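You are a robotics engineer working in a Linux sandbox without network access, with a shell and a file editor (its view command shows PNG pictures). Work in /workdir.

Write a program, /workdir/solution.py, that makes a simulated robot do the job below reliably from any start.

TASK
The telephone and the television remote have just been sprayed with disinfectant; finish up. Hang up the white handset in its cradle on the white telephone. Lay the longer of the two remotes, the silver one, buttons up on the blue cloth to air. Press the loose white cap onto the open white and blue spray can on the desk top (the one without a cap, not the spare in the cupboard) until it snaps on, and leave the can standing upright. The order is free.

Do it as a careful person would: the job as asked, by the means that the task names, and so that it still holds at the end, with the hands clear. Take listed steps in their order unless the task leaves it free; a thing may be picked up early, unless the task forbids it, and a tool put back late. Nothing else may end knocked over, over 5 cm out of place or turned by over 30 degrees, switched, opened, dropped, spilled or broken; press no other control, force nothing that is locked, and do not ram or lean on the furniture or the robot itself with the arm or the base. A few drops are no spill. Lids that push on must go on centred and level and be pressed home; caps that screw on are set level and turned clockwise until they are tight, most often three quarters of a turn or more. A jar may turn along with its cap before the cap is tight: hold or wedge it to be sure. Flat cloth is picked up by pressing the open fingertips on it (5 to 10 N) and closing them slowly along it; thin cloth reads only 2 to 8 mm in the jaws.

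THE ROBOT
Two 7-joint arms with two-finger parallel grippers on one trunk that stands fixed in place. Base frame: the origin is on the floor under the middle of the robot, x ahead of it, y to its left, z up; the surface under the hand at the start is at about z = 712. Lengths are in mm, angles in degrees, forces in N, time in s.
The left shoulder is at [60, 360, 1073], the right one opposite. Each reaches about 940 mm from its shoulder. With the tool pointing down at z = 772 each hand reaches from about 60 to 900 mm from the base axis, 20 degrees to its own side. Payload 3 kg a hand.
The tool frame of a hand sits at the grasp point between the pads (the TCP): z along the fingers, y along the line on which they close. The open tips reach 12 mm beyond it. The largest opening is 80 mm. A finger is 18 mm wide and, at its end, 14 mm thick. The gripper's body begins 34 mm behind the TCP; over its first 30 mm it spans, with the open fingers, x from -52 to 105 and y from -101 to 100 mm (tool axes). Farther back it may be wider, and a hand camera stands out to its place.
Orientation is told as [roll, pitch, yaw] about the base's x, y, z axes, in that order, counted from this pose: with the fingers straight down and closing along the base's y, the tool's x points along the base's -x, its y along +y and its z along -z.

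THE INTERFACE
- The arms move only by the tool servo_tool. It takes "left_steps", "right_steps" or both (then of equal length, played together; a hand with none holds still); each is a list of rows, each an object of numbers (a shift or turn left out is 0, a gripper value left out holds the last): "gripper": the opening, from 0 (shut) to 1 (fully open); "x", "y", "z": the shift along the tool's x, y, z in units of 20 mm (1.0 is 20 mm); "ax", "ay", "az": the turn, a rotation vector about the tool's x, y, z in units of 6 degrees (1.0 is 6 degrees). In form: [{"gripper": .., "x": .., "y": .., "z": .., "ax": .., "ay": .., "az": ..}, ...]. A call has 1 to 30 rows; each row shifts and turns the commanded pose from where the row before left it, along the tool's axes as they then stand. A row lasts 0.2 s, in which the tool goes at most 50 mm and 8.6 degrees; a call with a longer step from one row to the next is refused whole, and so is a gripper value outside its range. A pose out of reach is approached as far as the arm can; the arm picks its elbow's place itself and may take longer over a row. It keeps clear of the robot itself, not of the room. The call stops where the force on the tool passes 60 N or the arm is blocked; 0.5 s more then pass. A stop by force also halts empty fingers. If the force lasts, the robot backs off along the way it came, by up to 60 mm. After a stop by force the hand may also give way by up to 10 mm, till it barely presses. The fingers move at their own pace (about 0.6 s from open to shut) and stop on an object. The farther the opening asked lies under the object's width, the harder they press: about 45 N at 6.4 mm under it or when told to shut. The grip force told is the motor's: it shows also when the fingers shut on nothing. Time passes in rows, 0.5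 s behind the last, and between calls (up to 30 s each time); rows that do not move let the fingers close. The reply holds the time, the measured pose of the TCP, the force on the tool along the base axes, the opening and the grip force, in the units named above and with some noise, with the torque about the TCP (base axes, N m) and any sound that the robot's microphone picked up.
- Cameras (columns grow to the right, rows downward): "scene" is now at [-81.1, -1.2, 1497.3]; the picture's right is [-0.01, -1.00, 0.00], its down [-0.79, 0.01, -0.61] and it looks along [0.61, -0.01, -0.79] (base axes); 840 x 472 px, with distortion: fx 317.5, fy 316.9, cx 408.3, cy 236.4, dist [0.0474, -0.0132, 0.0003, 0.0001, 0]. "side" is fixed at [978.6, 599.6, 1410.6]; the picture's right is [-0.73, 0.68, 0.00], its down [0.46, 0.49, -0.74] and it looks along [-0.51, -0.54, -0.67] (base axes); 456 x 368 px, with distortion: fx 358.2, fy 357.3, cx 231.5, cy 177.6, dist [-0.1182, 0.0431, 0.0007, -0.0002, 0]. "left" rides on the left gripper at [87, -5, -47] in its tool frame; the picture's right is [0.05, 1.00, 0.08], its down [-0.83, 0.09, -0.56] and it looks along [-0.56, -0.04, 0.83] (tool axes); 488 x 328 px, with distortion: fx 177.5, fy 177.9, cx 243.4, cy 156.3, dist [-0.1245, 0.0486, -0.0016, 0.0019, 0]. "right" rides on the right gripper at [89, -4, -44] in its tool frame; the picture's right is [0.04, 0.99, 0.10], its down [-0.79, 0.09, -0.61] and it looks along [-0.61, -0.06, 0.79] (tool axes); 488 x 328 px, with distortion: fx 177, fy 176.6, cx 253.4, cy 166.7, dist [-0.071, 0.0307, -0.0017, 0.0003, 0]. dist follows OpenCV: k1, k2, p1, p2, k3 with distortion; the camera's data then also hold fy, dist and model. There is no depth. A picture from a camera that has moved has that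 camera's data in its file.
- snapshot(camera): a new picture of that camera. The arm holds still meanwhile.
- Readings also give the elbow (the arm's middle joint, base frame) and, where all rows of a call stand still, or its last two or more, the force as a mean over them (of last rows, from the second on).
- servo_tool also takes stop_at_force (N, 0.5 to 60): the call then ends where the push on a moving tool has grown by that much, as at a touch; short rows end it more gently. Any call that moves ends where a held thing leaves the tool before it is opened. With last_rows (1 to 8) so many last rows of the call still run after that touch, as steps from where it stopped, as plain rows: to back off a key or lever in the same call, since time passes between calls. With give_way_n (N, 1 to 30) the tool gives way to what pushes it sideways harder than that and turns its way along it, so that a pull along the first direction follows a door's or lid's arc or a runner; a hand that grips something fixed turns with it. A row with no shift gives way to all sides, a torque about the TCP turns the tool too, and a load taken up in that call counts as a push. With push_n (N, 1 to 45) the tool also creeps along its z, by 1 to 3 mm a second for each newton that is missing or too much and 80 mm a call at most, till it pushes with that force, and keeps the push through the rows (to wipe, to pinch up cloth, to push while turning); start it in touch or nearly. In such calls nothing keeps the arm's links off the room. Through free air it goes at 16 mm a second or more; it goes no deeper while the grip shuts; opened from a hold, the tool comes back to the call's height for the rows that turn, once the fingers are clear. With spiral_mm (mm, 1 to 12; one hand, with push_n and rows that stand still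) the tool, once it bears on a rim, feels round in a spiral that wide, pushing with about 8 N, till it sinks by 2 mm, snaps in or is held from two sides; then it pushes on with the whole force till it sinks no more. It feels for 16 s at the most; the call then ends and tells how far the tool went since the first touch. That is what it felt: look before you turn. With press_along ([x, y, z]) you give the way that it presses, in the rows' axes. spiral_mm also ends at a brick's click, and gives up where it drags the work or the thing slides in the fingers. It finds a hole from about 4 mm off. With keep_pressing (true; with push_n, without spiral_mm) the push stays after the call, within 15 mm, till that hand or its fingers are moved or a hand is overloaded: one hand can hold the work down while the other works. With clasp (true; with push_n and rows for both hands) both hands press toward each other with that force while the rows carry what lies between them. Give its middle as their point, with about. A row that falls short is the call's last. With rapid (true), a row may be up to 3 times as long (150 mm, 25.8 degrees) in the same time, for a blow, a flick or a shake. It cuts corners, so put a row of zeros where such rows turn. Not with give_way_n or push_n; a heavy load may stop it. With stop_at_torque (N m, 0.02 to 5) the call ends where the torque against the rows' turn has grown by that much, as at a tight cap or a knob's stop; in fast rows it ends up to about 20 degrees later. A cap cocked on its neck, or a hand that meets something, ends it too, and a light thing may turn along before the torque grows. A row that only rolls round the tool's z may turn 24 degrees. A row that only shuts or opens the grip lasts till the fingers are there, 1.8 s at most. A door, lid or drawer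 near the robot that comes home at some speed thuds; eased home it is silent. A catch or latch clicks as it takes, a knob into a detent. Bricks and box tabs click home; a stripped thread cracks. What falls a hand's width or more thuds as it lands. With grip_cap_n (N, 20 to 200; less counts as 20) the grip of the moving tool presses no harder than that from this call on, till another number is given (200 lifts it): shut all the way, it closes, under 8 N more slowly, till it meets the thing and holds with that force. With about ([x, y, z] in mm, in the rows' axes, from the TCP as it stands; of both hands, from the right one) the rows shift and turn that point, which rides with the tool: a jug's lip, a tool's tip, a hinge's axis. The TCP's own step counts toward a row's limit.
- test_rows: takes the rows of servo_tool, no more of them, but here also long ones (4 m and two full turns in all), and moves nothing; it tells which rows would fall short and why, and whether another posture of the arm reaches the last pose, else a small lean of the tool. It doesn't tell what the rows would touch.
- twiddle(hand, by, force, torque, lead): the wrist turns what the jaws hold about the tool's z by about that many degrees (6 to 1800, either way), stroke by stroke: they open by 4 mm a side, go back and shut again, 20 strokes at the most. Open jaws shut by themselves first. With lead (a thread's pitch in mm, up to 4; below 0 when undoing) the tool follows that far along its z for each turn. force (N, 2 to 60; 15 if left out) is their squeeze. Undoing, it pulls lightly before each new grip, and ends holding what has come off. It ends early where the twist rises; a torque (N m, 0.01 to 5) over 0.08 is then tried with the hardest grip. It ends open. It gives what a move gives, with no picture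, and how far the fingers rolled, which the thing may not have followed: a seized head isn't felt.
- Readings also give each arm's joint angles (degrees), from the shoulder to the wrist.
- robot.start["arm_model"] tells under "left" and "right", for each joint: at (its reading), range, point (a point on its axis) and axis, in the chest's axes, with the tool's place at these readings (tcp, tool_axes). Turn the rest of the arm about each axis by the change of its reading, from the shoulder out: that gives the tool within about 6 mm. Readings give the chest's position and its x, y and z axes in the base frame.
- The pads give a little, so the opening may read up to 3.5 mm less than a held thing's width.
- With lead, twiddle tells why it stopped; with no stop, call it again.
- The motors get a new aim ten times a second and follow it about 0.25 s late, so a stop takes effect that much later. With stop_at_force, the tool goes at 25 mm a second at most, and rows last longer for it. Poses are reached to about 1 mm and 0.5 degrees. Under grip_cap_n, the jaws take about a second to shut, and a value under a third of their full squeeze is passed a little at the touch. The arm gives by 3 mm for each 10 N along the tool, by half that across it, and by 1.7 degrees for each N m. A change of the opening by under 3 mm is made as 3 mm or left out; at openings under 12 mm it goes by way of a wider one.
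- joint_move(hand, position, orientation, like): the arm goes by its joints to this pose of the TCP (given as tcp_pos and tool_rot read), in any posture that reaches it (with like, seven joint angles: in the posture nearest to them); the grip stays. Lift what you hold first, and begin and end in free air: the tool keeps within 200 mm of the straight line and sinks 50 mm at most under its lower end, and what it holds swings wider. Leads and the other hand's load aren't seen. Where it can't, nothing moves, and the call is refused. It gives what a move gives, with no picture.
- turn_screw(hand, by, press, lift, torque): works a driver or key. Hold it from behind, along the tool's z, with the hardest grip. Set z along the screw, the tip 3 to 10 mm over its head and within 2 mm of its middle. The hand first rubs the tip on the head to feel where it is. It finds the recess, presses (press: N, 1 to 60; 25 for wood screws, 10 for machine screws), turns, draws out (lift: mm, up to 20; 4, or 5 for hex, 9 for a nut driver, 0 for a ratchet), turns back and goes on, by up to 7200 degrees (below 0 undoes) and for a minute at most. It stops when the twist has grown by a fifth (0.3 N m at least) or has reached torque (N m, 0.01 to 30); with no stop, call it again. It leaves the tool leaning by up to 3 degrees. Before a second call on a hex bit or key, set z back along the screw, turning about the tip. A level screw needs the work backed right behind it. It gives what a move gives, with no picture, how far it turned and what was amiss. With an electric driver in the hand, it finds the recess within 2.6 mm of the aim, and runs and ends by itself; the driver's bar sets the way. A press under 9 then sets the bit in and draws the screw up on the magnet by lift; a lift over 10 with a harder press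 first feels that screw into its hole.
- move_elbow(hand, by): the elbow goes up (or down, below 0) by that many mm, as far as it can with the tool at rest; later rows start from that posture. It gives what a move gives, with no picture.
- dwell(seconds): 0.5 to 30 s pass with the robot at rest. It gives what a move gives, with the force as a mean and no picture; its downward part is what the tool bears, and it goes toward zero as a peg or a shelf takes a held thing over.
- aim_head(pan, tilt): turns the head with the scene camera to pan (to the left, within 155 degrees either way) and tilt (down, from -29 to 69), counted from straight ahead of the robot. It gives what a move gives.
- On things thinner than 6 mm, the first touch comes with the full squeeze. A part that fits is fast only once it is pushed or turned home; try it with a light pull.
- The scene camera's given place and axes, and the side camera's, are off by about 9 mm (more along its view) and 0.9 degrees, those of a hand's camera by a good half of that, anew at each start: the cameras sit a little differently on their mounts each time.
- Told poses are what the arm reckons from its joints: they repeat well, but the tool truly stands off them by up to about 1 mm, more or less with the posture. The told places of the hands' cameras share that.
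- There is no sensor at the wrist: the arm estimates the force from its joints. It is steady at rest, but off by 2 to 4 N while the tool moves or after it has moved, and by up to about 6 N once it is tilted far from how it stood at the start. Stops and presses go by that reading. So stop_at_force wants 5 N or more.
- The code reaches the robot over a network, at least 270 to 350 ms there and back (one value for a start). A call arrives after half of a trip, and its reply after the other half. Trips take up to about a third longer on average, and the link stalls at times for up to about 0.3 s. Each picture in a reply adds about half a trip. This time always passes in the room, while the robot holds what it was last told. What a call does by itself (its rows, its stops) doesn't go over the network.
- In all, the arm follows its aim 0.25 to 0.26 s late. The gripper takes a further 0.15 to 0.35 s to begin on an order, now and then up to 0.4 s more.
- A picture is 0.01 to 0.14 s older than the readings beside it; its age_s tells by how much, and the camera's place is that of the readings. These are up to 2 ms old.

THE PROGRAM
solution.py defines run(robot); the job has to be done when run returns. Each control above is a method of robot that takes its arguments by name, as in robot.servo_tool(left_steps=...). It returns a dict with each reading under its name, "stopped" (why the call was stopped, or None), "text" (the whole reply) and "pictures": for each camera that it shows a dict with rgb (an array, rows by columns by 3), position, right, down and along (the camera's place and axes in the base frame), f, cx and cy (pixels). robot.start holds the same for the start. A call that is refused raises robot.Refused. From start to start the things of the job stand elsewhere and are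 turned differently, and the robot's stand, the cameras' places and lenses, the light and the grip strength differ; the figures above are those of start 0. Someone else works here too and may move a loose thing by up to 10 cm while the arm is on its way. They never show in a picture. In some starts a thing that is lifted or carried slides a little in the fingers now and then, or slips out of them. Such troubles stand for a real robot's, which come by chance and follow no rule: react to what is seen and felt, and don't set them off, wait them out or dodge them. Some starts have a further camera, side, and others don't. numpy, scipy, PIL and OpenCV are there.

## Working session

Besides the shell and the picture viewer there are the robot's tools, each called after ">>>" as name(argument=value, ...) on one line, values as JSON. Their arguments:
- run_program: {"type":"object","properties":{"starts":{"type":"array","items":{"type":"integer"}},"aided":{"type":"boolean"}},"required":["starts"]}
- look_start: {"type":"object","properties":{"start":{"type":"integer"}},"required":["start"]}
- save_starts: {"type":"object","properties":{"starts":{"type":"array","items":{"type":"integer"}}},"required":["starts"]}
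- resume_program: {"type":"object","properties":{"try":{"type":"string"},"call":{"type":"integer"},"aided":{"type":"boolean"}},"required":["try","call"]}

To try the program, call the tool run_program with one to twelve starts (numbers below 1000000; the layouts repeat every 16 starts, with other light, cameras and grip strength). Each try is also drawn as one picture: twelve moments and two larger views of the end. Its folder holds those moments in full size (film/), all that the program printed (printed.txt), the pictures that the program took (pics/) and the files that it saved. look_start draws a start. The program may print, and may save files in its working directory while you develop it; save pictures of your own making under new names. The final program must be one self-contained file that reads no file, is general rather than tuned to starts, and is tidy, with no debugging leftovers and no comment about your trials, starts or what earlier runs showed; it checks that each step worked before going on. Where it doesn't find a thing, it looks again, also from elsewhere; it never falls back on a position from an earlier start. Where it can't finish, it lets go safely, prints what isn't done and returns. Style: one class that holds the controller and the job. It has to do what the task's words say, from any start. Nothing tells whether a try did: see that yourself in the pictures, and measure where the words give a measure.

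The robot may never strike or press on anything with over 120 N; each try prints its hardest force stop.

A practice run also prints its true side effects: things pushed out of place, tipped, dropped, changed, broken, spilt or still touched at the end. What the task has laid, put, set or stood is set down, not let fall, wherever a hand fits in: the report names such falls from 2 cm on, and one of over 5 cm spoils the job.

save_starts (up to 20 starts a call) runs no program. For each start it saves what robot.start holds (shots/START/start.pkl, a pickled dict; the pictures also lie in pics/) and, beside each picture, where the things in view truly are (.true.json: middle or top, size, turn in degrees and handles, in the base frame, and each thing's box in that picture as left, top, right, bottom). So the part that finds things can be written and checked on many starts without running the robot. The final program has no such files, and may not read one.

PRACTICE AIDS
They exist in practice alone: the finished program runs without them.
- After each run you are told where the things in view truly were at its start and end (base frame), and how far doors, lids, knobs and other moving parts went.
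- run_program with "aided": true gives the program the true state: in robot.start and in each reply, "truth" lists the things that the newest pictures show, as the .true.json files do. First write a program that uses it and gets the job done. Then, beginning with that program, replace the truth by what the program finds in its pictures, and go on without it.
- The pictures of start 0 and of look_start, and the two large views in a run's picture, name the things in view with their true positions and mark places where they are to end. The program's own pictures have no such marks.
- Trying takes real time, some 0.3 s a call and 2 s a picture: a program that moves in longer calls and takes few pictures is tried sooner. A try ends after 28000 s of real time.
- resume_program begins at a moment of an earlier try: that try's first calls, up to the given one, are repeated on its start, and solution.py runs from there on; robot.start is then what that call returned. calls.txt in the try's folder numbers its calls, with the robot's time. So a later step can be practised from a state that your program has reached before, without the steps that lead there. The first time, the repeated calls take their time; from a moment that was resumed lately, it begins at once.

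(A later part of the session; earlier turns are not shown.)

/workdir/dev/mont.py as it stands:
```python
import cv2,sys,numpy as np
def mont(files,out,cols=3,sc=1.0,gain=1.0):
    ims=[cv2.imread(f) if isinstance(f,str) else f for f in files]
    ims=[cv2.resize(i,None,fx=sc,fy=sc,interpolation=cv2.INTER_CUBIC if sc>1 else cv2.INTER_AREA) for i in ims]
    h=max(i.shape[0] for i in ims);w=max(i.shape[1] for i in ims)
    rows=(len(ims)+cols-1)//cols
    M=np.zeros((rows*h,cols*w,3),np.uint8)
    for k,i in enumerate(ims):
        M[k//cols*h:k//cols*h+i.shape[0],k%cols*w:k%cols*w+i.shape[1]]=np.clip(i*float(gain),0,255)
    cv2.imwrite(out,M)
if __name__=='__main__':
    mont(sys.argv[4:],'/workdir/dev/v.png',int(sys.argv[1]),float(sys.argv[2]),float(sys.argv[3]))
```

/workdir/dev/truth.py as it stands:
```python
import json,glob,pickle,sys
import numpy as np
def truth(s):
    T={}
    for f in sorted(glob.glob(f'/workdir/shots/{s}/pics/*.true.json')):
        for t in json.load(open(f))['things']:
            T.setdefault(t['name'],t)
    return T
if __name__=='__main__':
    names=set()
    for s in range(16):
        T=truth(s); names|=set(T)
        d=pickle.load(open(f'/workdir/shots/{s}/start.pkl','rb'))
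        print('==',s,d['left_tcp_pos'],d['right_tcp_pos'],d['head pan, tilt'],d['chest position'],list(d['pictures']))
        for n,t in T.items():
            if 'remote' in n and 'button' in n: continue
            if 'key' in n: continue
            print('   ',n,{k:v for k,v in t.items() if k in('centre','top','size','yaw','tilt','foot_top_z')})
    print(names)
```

View /workdir/dev/v.png

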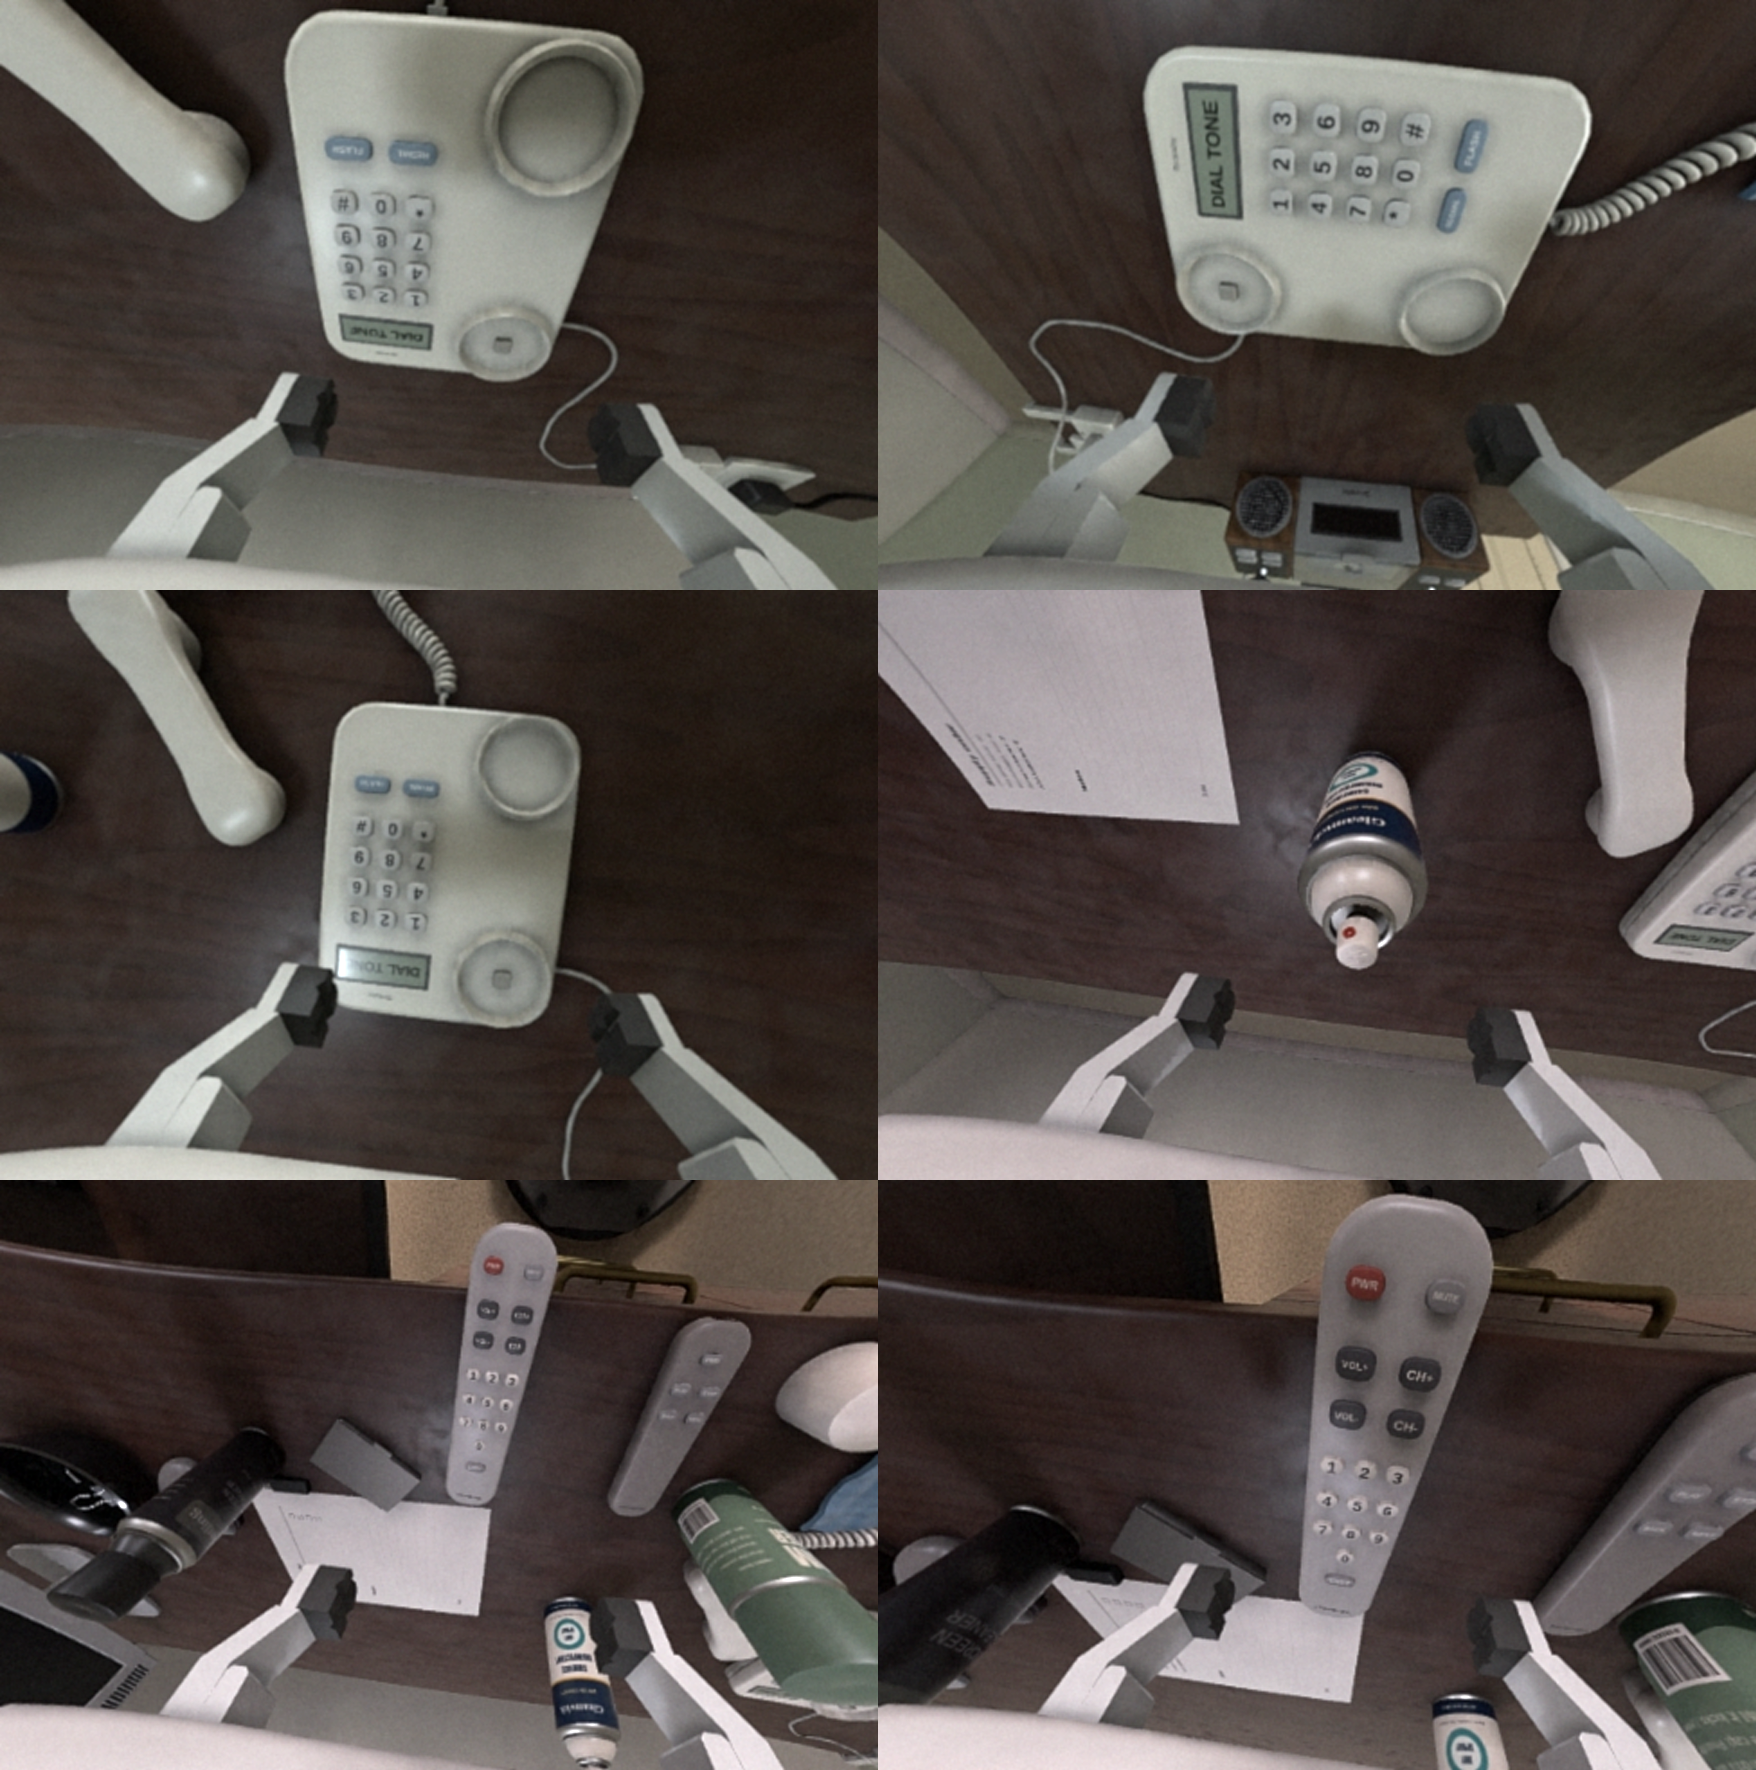

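>>> save_starts(starts=[16,17,18,19,20,21,22,23,24,25,26,27,28,29,30,31,32,34,46,62])

```text
shots/16: start.pkl, pics/000_scene.true.json, pics/000_right.true.json, pics/000_left.true.json, pics/000_side.true.json
shots/17: start.pkl, pics/000_scene.true.json, pics/000_right.true.json, pics/000_left.true.json, pics/000_side.true.json
shots/18: start.pkl, pics/000_scene.true.json, pics/000_right.true.json, pics/000_left.true.json, pics/000_side.true.json
shots/19: start.pkl, pics/000_scene.true.json, pics/000_right.true.json, pics/000_left.true.json, pics/000_side.true.json
shots/20: start.pkl, pics/000_scene.true.json, pics/000_right.true.json, pics/000_left.true.json, pics/000_side.true.json
shots/21: start.pkl, pics/000_scene.true.json, pics/000_right.true.json, pics/000_left.true.json, pics/000_side.true.json
shots/22: start.pkl, pics/000_scene.true.json, pics/000_right.true.json, pics/000_left.true.json, pics/000_side.true.json
shots/23: start.pkl, pics/000_scene.true.json, pics/000_right.true.json, pics/000_left.true.json, pics/000_side.true.json
shots/24: start.pkl, pics/000_scene.true.json, pics/000_right.true.json, pics/000_left.true.json, pics/000_side.true.json
shots/25: start.pkl, pics/000_scene.true.json, pics/000_right.true.json, pics/000_left.true.json, pics/000_side.true.json
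shots/26: start.pkl, pics/000_scene.true.json, pics/000_right.true.json, pics/000_left.true.json, pics/000_side.true.json
shots/27: start.pkl, pics/000_scene.true.json, pics/000_right.true.json, pics/000_left.true.json, pics/000_side.true.json
shots/28: start.pkl, pics/000_scene.true.json, pics/000_right.true.json, pics/000_left.true.json, pics/000_side.true.json
shots/29: start.pkl, pics/000_scene.true.json, pics/000_right.true.json, pics/000_left.true.json, pics/000_side.true.json
shots/30: start.pkl, pics/000_scene.true.json, pics/000_right.true.json, pics/000_left.true.json, pics/000_side.true.json
shots/31: start.pkl, pics/000_scene.true.json, pics/000_right.true.json, pics/000_left.true.json, pics/000_side.true.json
shots/32: start.pkl, pics/000_scene.true.json, pics/000_right.true.json, pics/000_left.true.json, pics/000_side.true.json
shots/34: start.pkl, pics/000_scene.true.json, pics/000_right.true.json, pics/000_left.true.json, pics/000_side.true.json
shots/46: start.pkl, pics/000_scene.true.json, pics/000_right.true.json, pics/000_left.true.json, pics/000_side.true.json
shots/62: start.pkl, pics/000_scene.true.json, pics/000_right.true.json, pics/000_left.true.json, pics/000_side.true.json
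```

```bash
cd /workdir && python3 -c "
import sys;sys.path.insert(0,'dev')
from truth import *
for s in [0,16,32,2,18,34,14,30,46,62,1,17,3,19,9,25]:
    T=truth(s);d=pickle.load(open(f'shots/{s}/start.pkl','rb'))
    print(s,d['left_tcp_pos'],d['head pan, tilt'],list(d['pictures']),[(p['rgb'].shape[:2],p['f']) for p in d['pictures'].values()],d['pictures']['scene']['position'])
    print('    ',[(T[n].get('centre',T[n].get('top')),T[n].get('yaw')) for n in ['telephone handset','telephone cradle','television remote','disinfectant spray can']])
"
python3 -c "
import pickle,numpy as np,glob
from scipy.spatial.transform import Rotation as Rot
np.set_printoptions(suppress=True,precision=2,linewidth=200)
for s in list(range(33)):
    d=pickle.load(open(f'shots/{s}/start.pkl','rb'))
    o=[]
    for h in ['left','right']:
        R=Rot.from_euler('xyz',d[h+'_tool_rot'],degrees=True).as_matrix()@np.diag([-1,1,-1]);p=d['pictures'][h]
        o+=[(R.T@(p['position']-d[h+'_tcp_pos'])).round(0),R.T@p['along'],p['f'],p['dist'][:2]]
    print(s,*o,d['left_tool_rot'],'side' in d['pictures'],d['pictures']['scene']['f'],d['pictures']['scene']['model'])
"
```

```text
0 [441.2, 264.5, 1076.6] [-0.8, 52.1] ['scene', 'right', 'left', 'side'] [((472, 840), 317.5), ((328, 488), 177.0), ((328, 488), 177.5), ((368, 456), 358.2)] [-8.1100e+01 -1.2000e+00  1.4973e+03]
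     [([572.0, 95.0, 733.0], -55.0), ([665.0, 323.0, 744.0], -91.0), ([349.0, -193.0, 723.0], 175.0), ([635.0, -61.0, 792.0], -64.0)]
16 [514.2, 290.3, 1095.5] [7.9, 57.1] ['scene', 'right', 'left', 'side'] [((472, 840), 347.8), ((328, 488), 174.9), ((328, 488), 189.3), ((368, 456), 360.6)] [ -88.    10.6 1490.2]
     [([572.0, 95.0, 733.0], -55.0), ([665.0, 323.0, 744.0], -91.0), ([349.0, -193.0, 723.0], 175.0), ([635.0, -61.0, 792.0], -64.0)]
32 [604.9, 269.9, 1107.1] [17.6, 57.4] ['scene', 'right', 'left', 'side'] [((472, 840), 359.5), ((328, 488), 214.6), ((328, 488), 197.6), ((368, 456), 379.1)] [ -91.1   23.1 1489.8]
     [([573.0, 95.0, 733.0], -55.0), ([665.0, 323.0, 744.0], -91.0), ([349.0, -193.0, 723.0], 175.0), ([635.0, -61.0, 792.0], -64.0)]
2 [432.3, 554.5, 1099.2] [-31.6, 56.4] ['scene', 'right', 'left', 'side'] [((472, 840), 319.9), ((328, 488), 197.5), ((328, 488), 172.5), ((368, 456), 371.2)] [ -97.9  -40.8 1491.3]
     [([930.0, 152.0, 801.0], -15.0), ([692.0, 112.0, 811.0], -89.0), ([369.0, -447.0, 788.0], -159.0), ([722.0, -347.0, 863.0], -108.0)]
18 [432.5, 553.6, 1109.8] [-33.1, 49.2] ['scene', 'right', 'left', 'side'] [((472, 840), 324.4), ((328, 488), 172.6), ((328, 488), 178.5), ((368, 456), 337.0)] [ -91.9  -47.  1501.5]
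     [([911.0, 145.0, 801.0], -5.0), ([692.0, 112.0, 811.0], -89.0), ([369.0, -447.0, 788.0], -159.0), ([722.0, -347.0, 863.0], -108.0)]
34 [432.4, 553.7, 1096.5] [-28.2, 47.8] ['scene', 'right', 'left', 'side'] [((472, 840), 305.3), ((328, 488), 162.2), ((328, 488), 184.8), ((368, 456), 364.7)] [ -86.8  -41.5 1503.6]
     [([927.0, 151.0, 801.0], -11.0), ([692.0, 112.0, 811.0], -89.0), ([369.0, -447.0, 788.0], -159.0), ([722.0, -347.0, 863.0], -108.0)]
14 [513.8, 219.6, 1134.1] [-13.2, 46.9] ['scene', 'right', 'left', 'side'] [((472, 840), 386.9), ((328, 488), 174.6), ((328, 488), 195.6), ((368, 456), 465.7)] [ -77.9  -20.2 1505. ]
     [([774.0, 58.0, 819.0], 0.0), ([906.0, 370.0, 832.0], -89.0), ([579.0, -312.0, 808.0], 83.0), ([900.0, 7.0, 884.0], -96.0)]
30 [613.9, 300.5, 1193.6] [-13.8, 41.7] ['scene', 'right', 'left', 'side'] [((472, 840), 343.9), ((328, 488), 190.3), ((328, 488), 161.7), ((368, 456), 394.3)] [ -73.3  -22.2 1513.3]
     [([774.0, 58.0, 819.0], 0.0), ([906.0, 370.0, 832.0], -89.0), ([579.0, -312.0, 808.0], 83.0), ([900.0, 7.0, 884.0], -96.0)]
46 [544.7, 255.2, 1126.8] [-4.1, 43.8] ['scene', 'right', 'left', 'side'] [((472, 840), 355.1), ((328, 488), 236.9), ((328, 488), 228.7), ((368, 456), 333.3)] [ -72.7   -6.6 1509.9]
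     [([774.0, 58.0, 819.0], 0.0), ([906.0, 370.0, 832.0], -89.0), ([579.0, -312.0, 808.0], 83.0), ([900.0, 7.0, 884.0], -96.0)]
62 [481.7, 203.3, 1200.6] [-0.6, 46.0] ['scene', 'right', 'left', 'side'] [((472, 840), 298.7), ((328, 488), 181.5), ((328, 488), 215.6), ((368, 456), 456.5)] [-7.4600e+01 -9.0000e-01  1.5064e+03]
     [([774.0, 58.0, 819.0], 0.0), ([906.0, 370.0, 832.0], -89.0), ([579.0, -312.0, 808.0], 83.0), ([900.0, 7.0, 884.0], -96.0)]
1 [545.5, 333.6, 990.8] [9.9, 58.4] ['scene', 'right', 'left', 'side'] [((472, 840), 389.4), ((328, 488), 176.8), ((328, 488), 216.3), ((368, 456), 456.5)] [ -90.    13.  1488.6]
     [([639.0, 123.0, 708.0], 134.0), ([647.0, 380.0, 719.0], -86.0), ([390.0, -123.0, 698.0], -11.0), ([586.0, -31.0, 766.0], -129.0)]
17 [555.6, 407.9, 1070.3] [-2.3, 55.4] ['scene', 'right', 'left', 'side'] [((472, 840), 330.3), ((328, 488), 195.4), ((328, 488), 159.3), ((368, 456), 360.5)] [ -85.1   -3.1 1492.6]
     [([635.0, 124.0, 708.0], 138.0), ([647.0, 380.0, 719.0], -86.0), ([390.0, -123.0, 698.0], -11.0), ([586.0, -31.0, 766.0], -129.0)]
3 [556.7, 241.8, 1111.4] [-16.5, 63.5] ['scene', 'right', 'left', 'side'] [((472, 840), 300.8), ((328, 488), 205.1), ((328, 488), 184.0), ((368, 456), 348.9)] [ -98.7  -19.4 1482.2]
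     [([767.0, -162.0, 734.0], -104.0), ([668.0, 325.0, 745.0], -89.0), ([371.0, -177.0, 724.0], -162.0), ([582.0, -136.0, 794.0], -20.0)]
19 [611.1, 216.8, 1014.4] [8.1, 49.5] ['scene', 'right', 'left', 'side'] [((472, 840), 339.6), ((328, 488), 192.6), ((328, 488), 216.4), ((368, 456), 372.7)] [ -79.1   12.2 1501. ]
     [([746.0, -164.0, 734.0], -104.0), ([668.0, 325.0, 745.0], -89.0), ([371.0, -177.0, 724.0], -162.0), ([582.0, -136.0, 794.0], -20.0)]
9 [624.2, 140.6, 1145.5] [2.8, 37.3] ['scene', 'right', 'left', 'side'] [((472, 840), 389.7), ((328, 488), 195.6), ((328, 488), 166.6), ((368, 456), 324.1)] [ -67.2    4.7 1520.5]
     [([810.0, -53.0, 792.0], 134.0), ([868.0, 236.0, 805.0], -93.0), ([511.0, -287.0, 781.0], -1.0), ([920.0, -298.0, 856.0], 90.0)]
25 [505.3, 132.5, 1108.5] [-6.2, 41.2] ['scene', 'right', 'left', 'side'] [((472, 840), 372.8), ((328, 488), 217.9), ((328, 488), 173.6), ((368, 456), 358.7)] [ -70.8  -10.2 1514.2]
     [([810.0, -53.0, 792.0], 134.0), ([868.0, 236.0, 805.0], -93.0), ([511.0, -287.0, 781.0], -1.0), ([920.0, -298.0, 856.0], 90.0)]
0 [ 86.  -5. -48.] [-0.56 -0.04  0.83] 177.5 [-0.12  0.05] [ 89.  -5. -46.] [-0.61 -0.06  0.79] 177.0 [-0.07  0.03] [0.0, 0.0, 0.0] True 317.5 radial
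1 [ 84.  -4. -44.] [-0.58  0.04  0.81] 216.3 [-0.13  0.02] [ 86.  -6. -48.] [-0.6  -0.03  0.8 ] 176.8 [-0.14  0.02] [0.0, 0.0, 0.0] True 389.4 radial
2 [ 93.   3. -47.] [-0.52 -0.03  0.85] 172.5 [-0.12  0.04] [ 87.  -6. -50.] [-0.53  0.06  0.85] 197.5 [-0.11  0.03] [0.0, -0.1, 0.0] True 319.9 radial
3 [ 91.   4. -48.] [-0.59 -0.05  0.81] 184.0 [-0.13  0.05] [ 93.   6. -50.] [-0.63 -0.06  0.77] 205.1 [-0.09  0.01] [0.0, 0.0, 0.0] True 300.8 radial
4 [ 92.   4. -46.] [-0.51  0.06  0.86] 194.3 [-0.07  0.02] [ 92.  -6. -48.] [-0.6 -0.   0.8] 201.1 [-0.09  0.01] [0.0, -0.1, -0.1] True 297.6 radial
5 [ 88.  -5. -47.] [-0.56  0.03  0.83] 163.3 [-0.07  0.01] [ 85.   2. -45.] [-0.62  0.05  0.79] 167.6 [-0.07  0.03] [0.0, 0.0, 0.0] True 347.9 radial
6 [ 84.   3. -46.] [-0.62 -0.01  0.79] 188.5 [-0.06  0.  ] [ 85.  -7. -49.] [-0.59 -0.05  0.81] 169.6 [-0.12  0.03] [0.0, 0.0, 0.0] True 405.3 radial
7 [ 94.   4. -50.] [-0.61  0.03  0.79] 173.4 [-0.12  0.04] [ 91.   2. -47.] [-0.52 -0.01  0.86] 211.3 [-0.12  0.01] [0.0, 0.0, 0.0] True 320.9 radial
8 [ 91.   4. -47.] [-0.51  0.03  0.86] 222.7 [-0.1   0.01] [ 83.  -7. -45.] [-0.5  -0.04  0.86] 180.6 [-0.08  0.03] [0.0, 0.0, 0.0] True 403.8 radial
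9 [ 91.   1. -45.] [-0.58 -0.02  0.82] 166.6 [-0.1   0.02] [ 88.  -4. -48.] [-0.62  0.04  0.78] 195.6 [-0.09  0.01] [0.0, 0.0, 0.0] True 389.7 radial
10 [ 90.   1. -50.] [-0.6  -0.01  0.8 ] 174.7 [-0.11  0.02] [ 84.   0. -47.] [-0.57  0.06  0.82] 168.0 [-0.11  0.04] [0.0, 0.1, -0.1] True 347.2 radial
11 [ 94.  -3. -50.] [-0.54 -0.03  0.84] 185.0 [-0.08  0.03] [ 89.   1. -50.] [-0.62 -0.    0.78] 174.0 [-0.11  0.03] [0.0, 0.0, 0.1] True 357.1 radial
12 [ 88.  -1. -46.] [-0.52  0.05  0.86] 157.8 [-0.11  0.03] [ 88.  -5. -48.] [-0.55  0.07  0.83] 171.8 [-0.07  0.02] [0.0, 0.0, 0.0] True 330.5 radial
13 [ 87.   2. -47.] [-0.61  0.02  0.79] 174.4 [-0.06  0.03] [ 84.   0. -46.] [-0.54  0.02  0.84] 192.0 [-0.06  0.01] [0.0, 0.0, 0.0] True 413.4 radial
14 [ 92.   1. -48.] [-0.6  -0.04  0.8 ] 195.6 [-0.09  0.02] [ 90.  -4. -45.] [-0.56  0.06  0.83] 174.6 [-0.11  0.04] [0.0, 0.0, 0.0] True 386.9 radial
15 [ 93.  -0. -47.] [-0.62 -0.06  0.78] 153.1 [-0.06  0.02] [ 84.   2. -47.] [-0.6   0.02  0.8 ] 187.9 [-0.1   0.03] [0.0, 0.0, 0.0] True 374.3 radial
16 [ 86.   1. -49.] [-0.56 -0.03  0.83] 189.3 [-0.11  0.02] [ 89.   1. -47.] [-0.54  0.04  0.84] 174.9 [-0.06  0.02] [0.0, 0.1, 0.4] True 347.8 radial
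17 [ 84.  -5. -48.] [-0.6  -0.01  0.8 ] 159.3 [-0.06  0.03] [ 91.   6. -46.] [-0.51  0.07  0.86] 195.4 [-0.06  0.  ] [-0.1, 0.1, 0.0] True 330.3 radial
18 [ 90.  -6. -48.] [-0.53 -0.02  0.85] 178.5 [-0.09  0.04] [ 88.   5. -48.] [-0.55 -0.03  0.83] 172.6 [-0.09  0.04] [0.0, 0.0, 0.0] True 324.4 radial
19 [ 85.   0. -45.] [-0.54  0.06  0.84] 216.4 [-0.09  0.01] [ 86.  -2. -46.] [-0.51 -0.07  0.86] 192.6 [-0.12  0.03] [0.0, 0.1, 0.1] True 339.6 radial
20 [ 90.   3. -48.] [-0.5  -0.05  0.86] 189.1 [-0.07  0.01] [ 87.  -2. -48.] [-0.5   0.01  0.87] 198.3 [-0.13  0.04] [0.1, -0.1, -0.2] True 312.5 radial
21 [ 86.  -6. -45.] [-0.61 -0.01  0.8 ] 159.7 [-0.1   0.03] [ 93.   1. -47.] [-0.57 -0.07  0.82] 178.2 [-0.13  0.05] [0.1, 0.1, -0.1] True 332.2 radial
22 [ 86.   6. -50.] [-0.59  0.01  0.81] 197.6 [-0.13  0.04] [ 87.   1. -46.] [-0.53  0.02  0.85] 182.2 [-0.07  0.03] [0.0, 0.0, 0.0] True 337.6 radial
23 [ 90.  -1. -48.] [-0.52 -0.02  0.85] 177.3 [-0.08  0.03] [ 90.   2. -50.] [-0.53 -0.02  0.85] 194.5 [-0.09  0.03] [0.1, 0.1, 0.0] True 323.7 radial
24 [ 90.  -4. -47.] [-0.57  0.06  0.82] 168.2 [-0.07  0.04] [ 86.   4. -45.] [-0.61  0.06  0.79] 190.0 [-0.09  0.03] [0.0, 0.0, 0.0] True 362.2 radial
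25 [ 89.  -6. -50.] [-0.62 -0.03  0.79] 173.6 [-0.09  0.01] [ 88.   2. -45.] [-0.5  -0.06  0.86] 217.9 [-0.13  0.02] [0.0, 0.0, 0.0] True 372.8 radial
26 [ 92.  -2. -49.] [-0.52 -0.02  0.85] 204.0 [-0.09  0.01] [ 90.   2. -49.] [-0.5  -0.04  0.86] 183.4 [-0.11  0.06] [0.0, 0.0, 0.0] True 384.5 radial
27 [ 88.  -2. -46.] [-0.58  0.05  0.82] 178.7 [-0.1   0.02] [ 92.  -2. -45.] [-0.5   0.01  0.87] 177.7 [-0.09  0.05] [0.0, 0.0, 0.0] True 309.6 radial
28 [ 91.   1. -47.] [-0.62  0.02  0.78] 196.7 [-0.06  0.  ] [ 86.   3. -47.] [-0.53 -0.04  0.85] 166.9 [-0.08  0.03] [-0.2, -0.1, -0.1] True 296.0 radial
29 [ 91.   5. -50.] [-0.58 -0.06  0.81] 164.3 [-0.12  0.04] [ 87.  -4. -48.] [-0.53  0.03  0.85] 171.3 [-0.08  0.04] [0.0, 0.0, 0.0] True 325.3 radial
30 [ 88.  -5. -48.] [-0.62  0.    0.79] 161.7 [-0.1   0.03] [ 86.  -4. -50.] [-0.54 -0.01  0.84] 190.3 [-0.11  0.03] [0.0, 0.0, 0.0] True 343.9 radial
31 [ 87.   1. -48.] [-0.54 -0.01  0.84] 245.9 [-0.06 -0.01] [ 85.  -6. -48.] [-0.55 -0.05  0.83] 180.2 [-0.09  0.03] [0.0, 0.0, 0.0] True 367.1 radial
32 [ 86.  -4. -46.] [-0.51  0.01  0.86] 197.6 [-0.11  0.01] [ 91.  -4. -49.] [-0.59  0.04  0.81] 214.6 [-0.12  0.02] [0.0, 0.0, 0.0] True 359.5 radial
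```

```bash
cd /workdir && cat > dev/lib.py <<'E'
import numpy as np, pickle, os, time, sys, cv2
from scipy.spatial.transform import Rotation as Rot
np.set_printoptions(suppress=True,precision=2,linewidth=200)
DOWN=np.diag([-1.,1.,-1.])
def rot(rpy): return Rot.from_euler('xyz',rpy,degrees=True).as_matrix()@DOWN
class C:
    def __init__(s,robot):
        s.r=robot; s.now=robot.start; s.log=[]; s.T={}; s.up(robot.start)
    def up(s,r):
        for t in r.get('truth',[]): s.T[t['name']]=t
        if 't' in r: s.now=r
        return r
    def pose(s,h): return np.array(s.now[h+'_tcp_pos'],float),rot(s.now[h+'_tool_rot'])
    def rows(s,h,p1,R1,step=40,ang=8):
        p0,R0=s.pose(h); p1=np.array(p1,float)
        rv=Rot.from_matrix(R0.T@R1).as_rotvec()
        n=int(max(1,np.ceil(np.linalg.norm(p1-p0)/step),np.ceil(np.degrees(np.linalg.norm(rv))/ang)))
        out=[];R=R0
        for i in range(n):
            d=R.T@(p1-p0)/n/20; a=np.degrees(rv)/n/6
            out.append(dict(x=d[0],y=d[1],z=d[2],ax=a[0],ay=a[1],az=a[2])); R=R@Rot.from_rotvec(rv/n).as_matrix()
        return out
    def extra(s):
        known=('stopped','text','t','truth','pictures','chest','head','arm_model')
        return {k:v for k,v in s.now.items() if not (k in known or k.startswith(('left_','right_','chest','head')) or 'joints allow' in k)}
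    def show(s,h,tag=''):
        n=s.now
        print(tag,n['t'],h,n[h+'_tcp_pos'],n[h+'_tool_rot'],'F',n[h+'_force'],'w',n[h+'_gripper_width'],n[h+'_finger_force'],n['stopped'] or '',s.extra() or '')
    def move(s,h,p,R,step=40,ang=8,tag='',**k):
        rows=s.rows(h,p,R,step,ang)
        for i in range(0,len(rows),30):
            s.up(s.r.servo_tool(**{h+'_steps':rows[i:i+30]},**k))
            if s.now['stopped']: break
        s.show(h,tag)
    def servo(s,h,rows,tag='',**k):
        s.up(s.r.servo_tool(**{h+'_steps':rows},**k)); s.show(h,tag)
    def grip(s,h,g,**k): s.servo(h,[dict(gripper=g)],'grip',**k)
    def snap(s,c):
        r=s.up(s.r.snapshot(camera=c)); p=dict(r['pictures'][c]); p['cam']=c
        p['now']={k:v for k,v in s.now.items() if k not in('pictures','truth')}; p['truth']=dict(s.T)
        s.log.append(p); return p
    def save(s): pickle.dump(s.log,open('log.pkl','wb'))
    def tp(s,n):
        t=s.T[n]; return np.array(t.get('centre',t.get('top')),float)
E
cat > solution.py <<'E'
import sys; sys.path.insert(0,'/workdir/dev')
from lib import *
def run(robot):
    c=C(robot)
    try:
        h='right'
        c.move(h,[340,0,900],rot([0,0,0])); c.snap(h)
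        print(c.T.get('white spray cap'))
        cap=c.tp('white spray cap'); can=c.tp('disinfectant spray can')
        R=rot([0,0,0])
        c.move(h,[cap[0],cap[1],820],R); c.snap(h)
        c.move(h,[cap[0],cap[1],738],R,stop_at_force=8); c.snap(h)
        c.grip(h,0,grip_cap_n=20); c.snap(h)
        c.grip(h,0,grip_cap_n=200); c.snap(h)
        c.move(h,[cap[0],cap[1],940],R); c.snap(h)
        c.move(h,[can[0],can[1],940],R); c.snap(h)
        c.move('left',[can[0],can[1]+170,900],rot([0,-50,-90])); c.snap('left')
        c.move(h,[can[0],can[1],920],R); c.snap(h);c.snap('left')
        c.move(h,[can[0],can[1],900],R); c.snap(h)
        c.move(h,[can[0],can[1],860],R,step=2,stop_at_force=5); c.snap(h);c.snap('left')
        for f in (10,20,30,40,45):
            c.servo(h,[{}]*5,'push%d'%f,push_n=f)
        c.snap(h);c.snap('left')
        c.grip(h,1)
        c.move(h,[can[0],can[1],940],R); c.snap(h);c.snap('left')
        print(c.T.get('white spray cap'))
    finally: c.save()
E
```

```text
(no output)
```

>>> run_program(starts=[0], aided=true)

```text
start 0: the program ran to its end; ended at 48 s after 35 calls; force stops 0; side effects: the hand isn't clear of spray/cap; tv remote lies mostly off the cloth; picture: runs/004_start0/film.png
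truly, at the start (base frame, mm): telephone handset middle [572.0, 95.0, 733.0], turned -55.0 degrees; telephone cradle top [665.0, 323.0, 744.0], turned -91.0 degrees; television remote middle [349.0, -193.0, 723.0], turned 175.0 degrees; blue screen cloth middle [379.0, 176.0, 715.0], its own corners [[455.0, 250.0, 716.0], [309.0, 252.0, 715.0], [307.0, 107.0, 715.0], [451.0, 105.0, 715.0]], 100% lying open; disinfectant spray can middle [635.0, -61.0, 792.0], turned -64.0 degrees; disinfectant spray button middle [635.0, -61.0, 881.0], slid to -0.0 (shut 0.0, open 2.0); green fogger cap middle [439.0, 17.0, 838.0], turned -122.0 degrees; television remote last channel button middle [406.0, -198.0, 735.0], slid to -0.0 (shut 0.0, open 1.0); green fogger can middle [439.0, 17.0, 774.0], turned -122.0 degrees; black cleaner cap middle [424.0, -404.0, 869.0], turned 174.0 degrees; television remote number eight button middle [367.0, -194.0, 735.0], slid to -0.0 (shut 0.0, open 1.0); television remote number seven button middle [366.0, -207.0, 735.0], slid to -0.0 (shut 0.0, open 1.0); television remote number six button middle [350.0, -180.0, 735.0], slid to -0.0 (shut 0.0, open 1.0); television remote number five button middle [349.0, -193.0, 735.0], slid to -0.0 (shut 0.0, open 1.0); television remote number four button middle [348.0, -206.0, 735.0], slid to -0.0 (shut 0.0, open 1.0); television remote number three button middle [332.0, -178.0, 735.0], slid to -0.0 (shut 0.0, open 1.0)
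truly, at the end (base frame, mm): telephone handset middle [572.0, 95.0, 733.0], turned -55.0 degrees; telephone cradle top [665.0, 323.0, 744.0], turned -91.0 degrees; television remote middle [349.0, -193.0, 723.0], turned 175.0 degrees; blue screen cloth middle [379.0, 176.0, 715.0], its own corners [[455.0, 250.0, 716.0], [309.0, 252.0, 715.0], [307.0, 107.0, 715.0], [451.0, 105.0, 715.0]], 100% lying open; disinfectant spray can middle [638.0, -62.0, 792.0], turned -64.0 degrees; disinfectant spray button middle [638.0, -62.0, 881.0], slid to -0.0 (shut 0.0, open 2.0); white spray cap middle [638.0, -62.0, 873.0], turned 179.0 degrees; telephone hash key middle [641.0, 226.0, 746.0], slid to -0.0 (shut 0.0, open 2.0); telephone number nine key middle [660.0, 226.0, 746.0], slid to -0.0 (shut 0.0, open 2.0); telephone flash key middle [615.0, 231.0, 746.0], slid to -0.0 (shut 0.0, open 2.0); telephone number six key middle [679.0, 226.0, 746.0], slid to -0.0 (shut 0.0, open 2.0); telephone number three key middle [698.0, 225.0, 746.0], slid to -0.0 (shut 0.0, open 2.0); telephone number zero key middle [641.0, 246.0, 746.0], slid to -0.0 (shut 0.0, open 2.0); telephone number eight key middle [660.0, 245.0, 746.0], slid to -0.0 (shut 0.0, open 2.0); telephone number five key middle [679.0, 245.0, 746.0], slid to -0.0 (shut 0.0, open 2.0); telephone number two key middle [698.0, 245.0, 746.0], slid to -0.0 (shut 0.0, open 2.0)
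truly, parts that move: disinfectant spray button slides from 0 (shut) to 2 (open) mm: -0 at the start, -0 to -0 on the way, -0 at the end; television remote last channel button slides from 0 (shut) to 1 (open) mm: -0 at the start, -0 to -0 on the way, -0 at the end; television remote number eight button slides from 0 (shut) to 1 (open) mm: -0 at the start, -0 to -0 on the way, -0 at the end; television remote number seven button slides from 0 (shut) to 1 (open) mm: -0 at the start, -0 to -0 on the way, -0 at the end; television remote number six button slides from 0 (shut) to 1 (open) mm: -0 at the start, -0 to -0 on the way, -0 at the end; television remote number five button slides from 0 (shut) to 1 (open) mm: -0 at the start, -0 to -0 on the way, -0 at the end; television remote number four button slides from 0 (shut) to 1 (open) mm: -0 at the start, -0 to -0 on the way, -0 at the end; television remote number three button slides from 0 (shut) to 1 (open) mm: -0 at the start, -0 to -0 on the way, -0 at the end
 2.1 right [339.8, -0.5, 899.7] [-0.1, -0.1, 0.0] F [0.8, 0.0, 0.0] w 79.9 0.0  
{'name': 'white spray cap', 'centre': [326.0, 40.0, 734.0], 'size': [55.0, 54.0, 44.0], 'yaw': 179.0, 'tilt': 0, 'foot_top_z': [712.0, 756.0]}
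 4.1 right [325.7, 40.4, 820.2] [-0.1, 0.0, 0.1] F [0.3, -0.2, 1.6] w 79.9 0.0  
 8.7 right [326.3, 40.3, 738.2] [0.0, 0.0, 0.1] F [0.6, -0.6, -0.6] w 79.9 0.2  
grip 11.9 right [326.3, 40.3, 738.3] [0.0, 0.0, 0.1] F [0.7, -0.5, -0.7] w 53.3 17.5  
grip 14.0 right [326.3, 40.3, 738.3] [0.0, 0.0, 0.1] F [0.5, -0.4, -0.6] w 53.3 44.8  
 16.5 right [325.8, 39.6, 940.2] [-0.1, 0.1, 0.1] F [0.7, -0.1, -0.5] w 53.3 44.8  
 19.7 right [635.0, -63.2, 939.5] [0.5, 0.0, -0.3] F [0.6, 0.1, -0.6] w 53.3 44.7  
 23.7 left [635.3, 108.6, 900.4] [0.5, -50.0, -90.6] F [-0.8, -1.4, 0.6] w 79.9 0.0  
 25.2 right [635.1, -59.9, 920.1] [-0.2, 0.1, 0.2] F [0.6, -0.5, 0.9] w 53.3 45.3  
 27.3 right [635.8, -61.6, 900.5] [-0.1, 0.0, -0.3] F [1.1, 0.1, -0.2] w 53.3 45.1  
 31.6 right [635.8, -61.9, 878.2] [-0.1, -0.1, -0.4] F [0.8, -0.5, -0.2] w 53.3 44.7 stopped in row 14 (right hand): the force on the tool changed by as much as was asked; the commanded pose now lies on the row's line, as far along as the tool got {'stopped in row 14 (right hand)': "the force on the tool changed by as much as was asked; the commanded pose now lies on the row's line, as far along as the tool got"}
push10 34.5 right [636.2, -61.7, 878.0] [-0.1, -0.2, -0.4] F [0.3, -2.0, 9.8] w 53.3 45.4  
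push20 36.3 right [636.4, -61.7, 876.9] [-0.2, 0.0, -0.3] F [-3.2, -4.2, 21.0] w 53.3 45.1  {'heard': 'snap'}
push30 38.2 right [636.9, -61.3, 877.0] [-0.2, 0.0, -0.3] F [-6.8, -5.6, 31.4] w 53.3 45.5  
push40 40.0 right [637.4, -61.3, 877.2] [-0.2, -0.2, -0.4] F [-8.1, -7.4, 41.8] w 53.3 44.5  
push45 41.9 right [638.0, -61.0, 877.2] [-0.2, -0.3, -0.4] F [-8.8, -7.7, 44.2] w 53.3 44.8  
grip 45.3 right [639.2, -61.1, 877.0] [-0.2, -0.6, -0.4] F [1.4, 0.6, 1.0] w 79.9 0.0  
 46.5 right [631.5, -62.4, 915.7] [0.1, 0.6, 0.4] F [1.5, 0.4, -0.7] w 79.9 0.0  
{'name': 'white spray cap', 'centre': [638.0, -62.0, 873.0], 'size': [55.0, 54.0, 44.0], 'yaw': 179.0, 'tilt': 0, 'foot_top_z': [851.0, 895.0]}
```

```bash
cd /workdir && python3 -c "
import pickle,sys;sys.path.insert(0,'dev')
from mont import mont
L=pickle.load(open('runs/004_start0/log.pkl','rb'))
print([(i,p['cam'],p['now']['t']) for i,p in enumerate(L)])
print(L[-2]['position'],L[-4]['position'])
mont([L[i]['rgb'][...,::-1] for i in (1,2,4,6,7,8,9,10,14)],'dev/v.png',3,1.3,1.4)
"
```

```text
[(0, 'right', 2.1), (1, 'right', 4.1), (2, 'right', 8.7), (3, 'right', 11.9), (4, 'right', 14.0), (5, 'right', 16.5), (6, 'right', 19.7), (7, 'left', 23.7), (8, 'right', 25.2), (9, 'left', 25.2), (10, 'right', 27.3), (11, 'right', 31.6), (12, 'left', 31.6), (13, 'right', 41.9), (14, 'left', 41.9), (15, 'right', 46.5), (16, 'left', 46.5)]
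[543.3 -67.3 962.8] [549.1 -64.8 922.6]
```

View /workdir/dev/v.png

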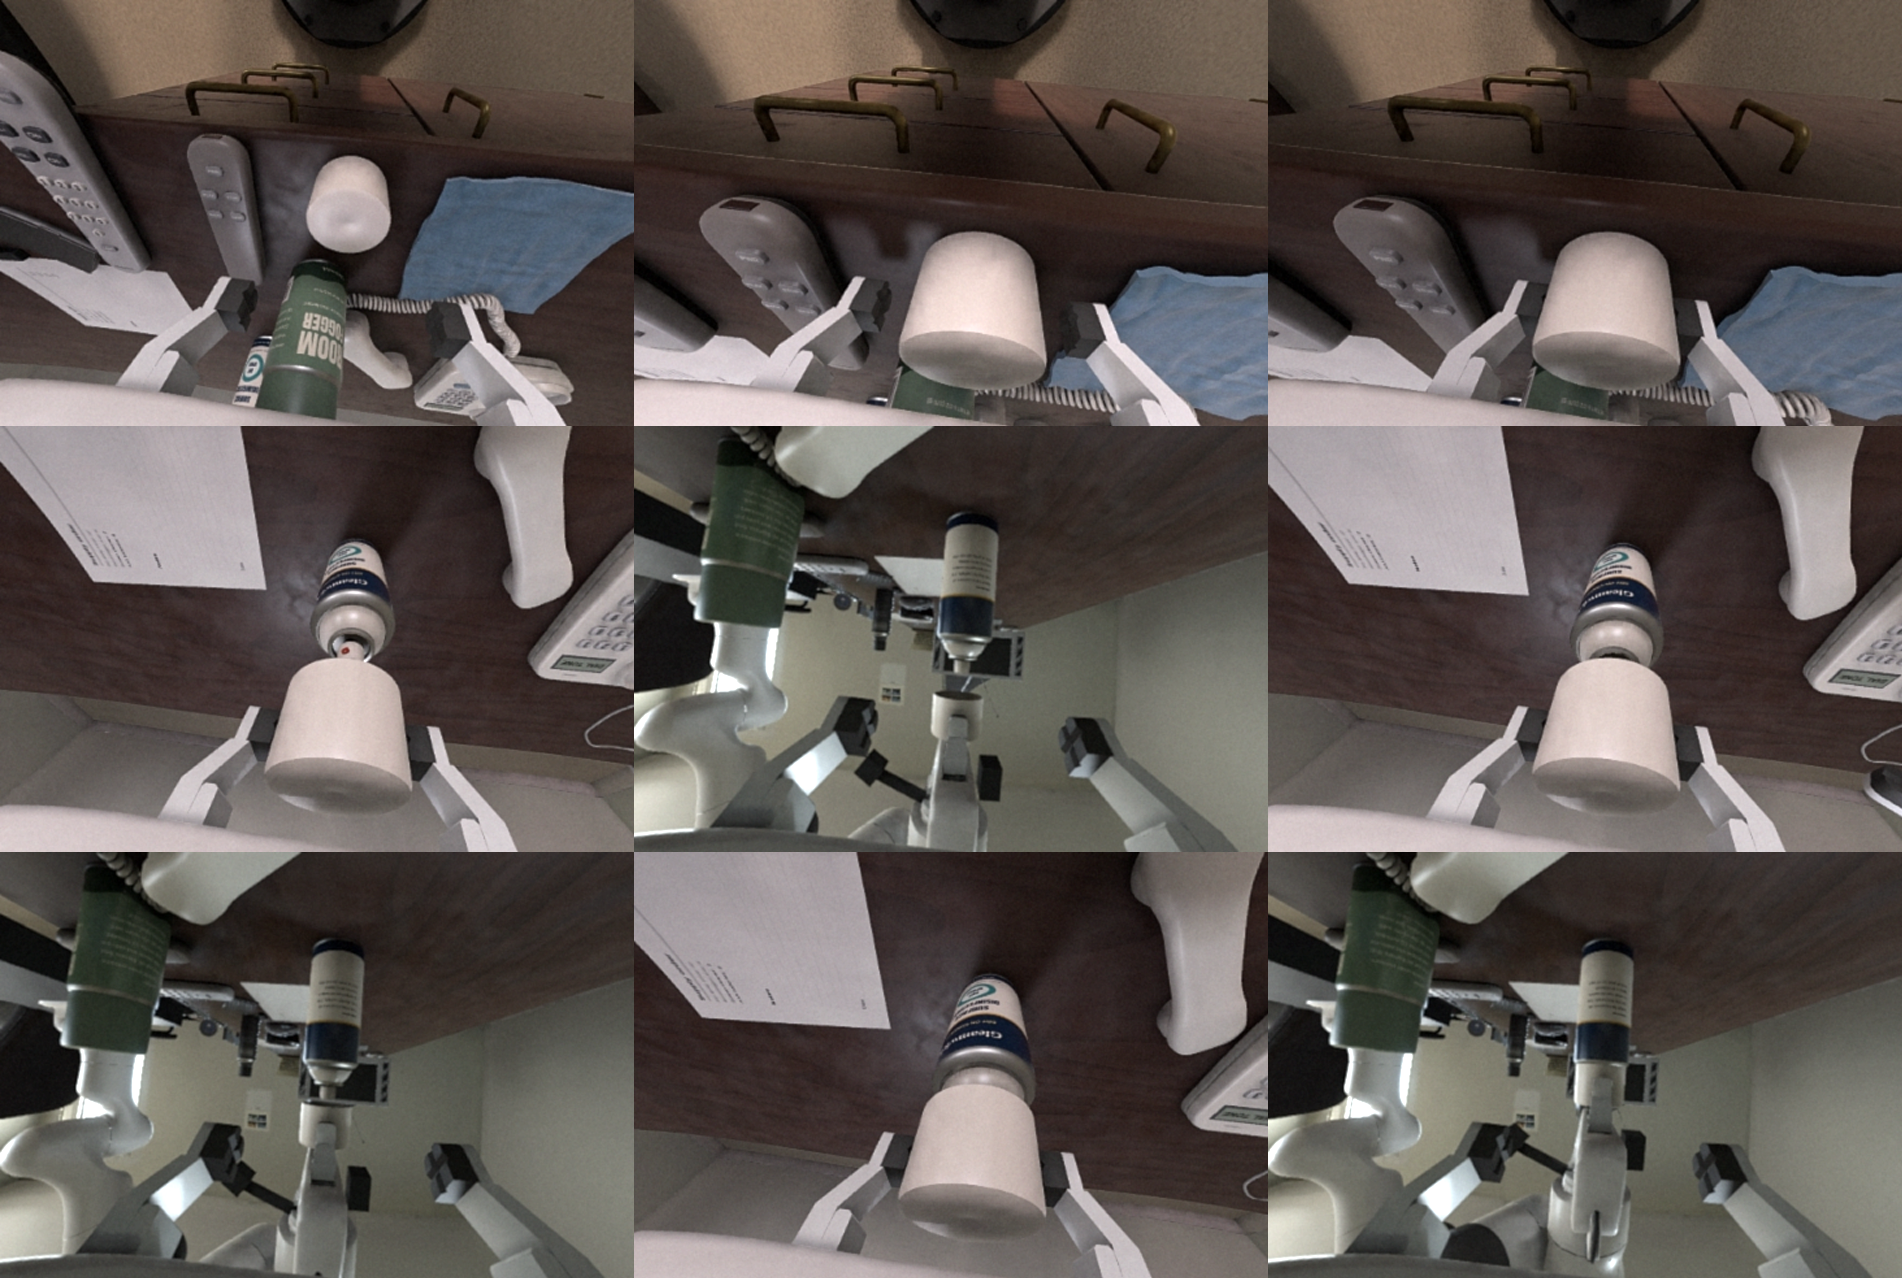

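```bash
cd /workdir && sed -i "s/or 'joints allow' in k)}/or 'joints allow' in k or k.startswith('stopped'))}/; s/n\['stopped'\] or ''/(n['stopped'] or '')[:75]/" dev/lib.py && cat > solution.py <<'E'
import sys; sys.path.insert(0,'/workdir/dev')
from lib import *
def run(robot):
    c=C(robot)
    try:
        h='right'
        c.move('left',[450,450,1050],rot([0,0,0]))
        c.move(h,[340,0,900],rot([0,0,0])); c.snap(h)
        cap=c.tp('white spray cap'); can=c.tp('disinfectant spray can')
        R=rot([0,0,0])
        c.move(h,[cap[0],cap[1],800],R)
        c.move(h,[cap[0],cap[1],738],R,step=15)
        c.grip(h,0)
        c.move(h,[cap[0],cap[1],940],R)
        c.move(h,[can[0],can[1],940],R)
        for off in [(2,0),(0,3),(-4,0),(0,-5),(6,0),(0,8),(-11,0)]:
            c.move(h,[can[0]+off[0],can[1]+off[1],920],R,step=8)
            c.move(h,[can[0]+off[0],can[1]+off[1],870],R,step=2,stop_at_force=5,tag=str(off))
            c.servo(h,[{}]*5,'push',push_n=8)
            c.snap(h); print('   ',[(c.T[n]['centre'],c.T[n]['tilt']) for n in('white spray cap','disinfectant spray can')])
            c.move(h,[can[0]+off[0],can[1]+off[1],925],R,step=10)
            c.snap(h); can=c.tp('disinfectant spray can');print('   can',can)
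    finally: c.save()
E
```

```text
(no output)
```

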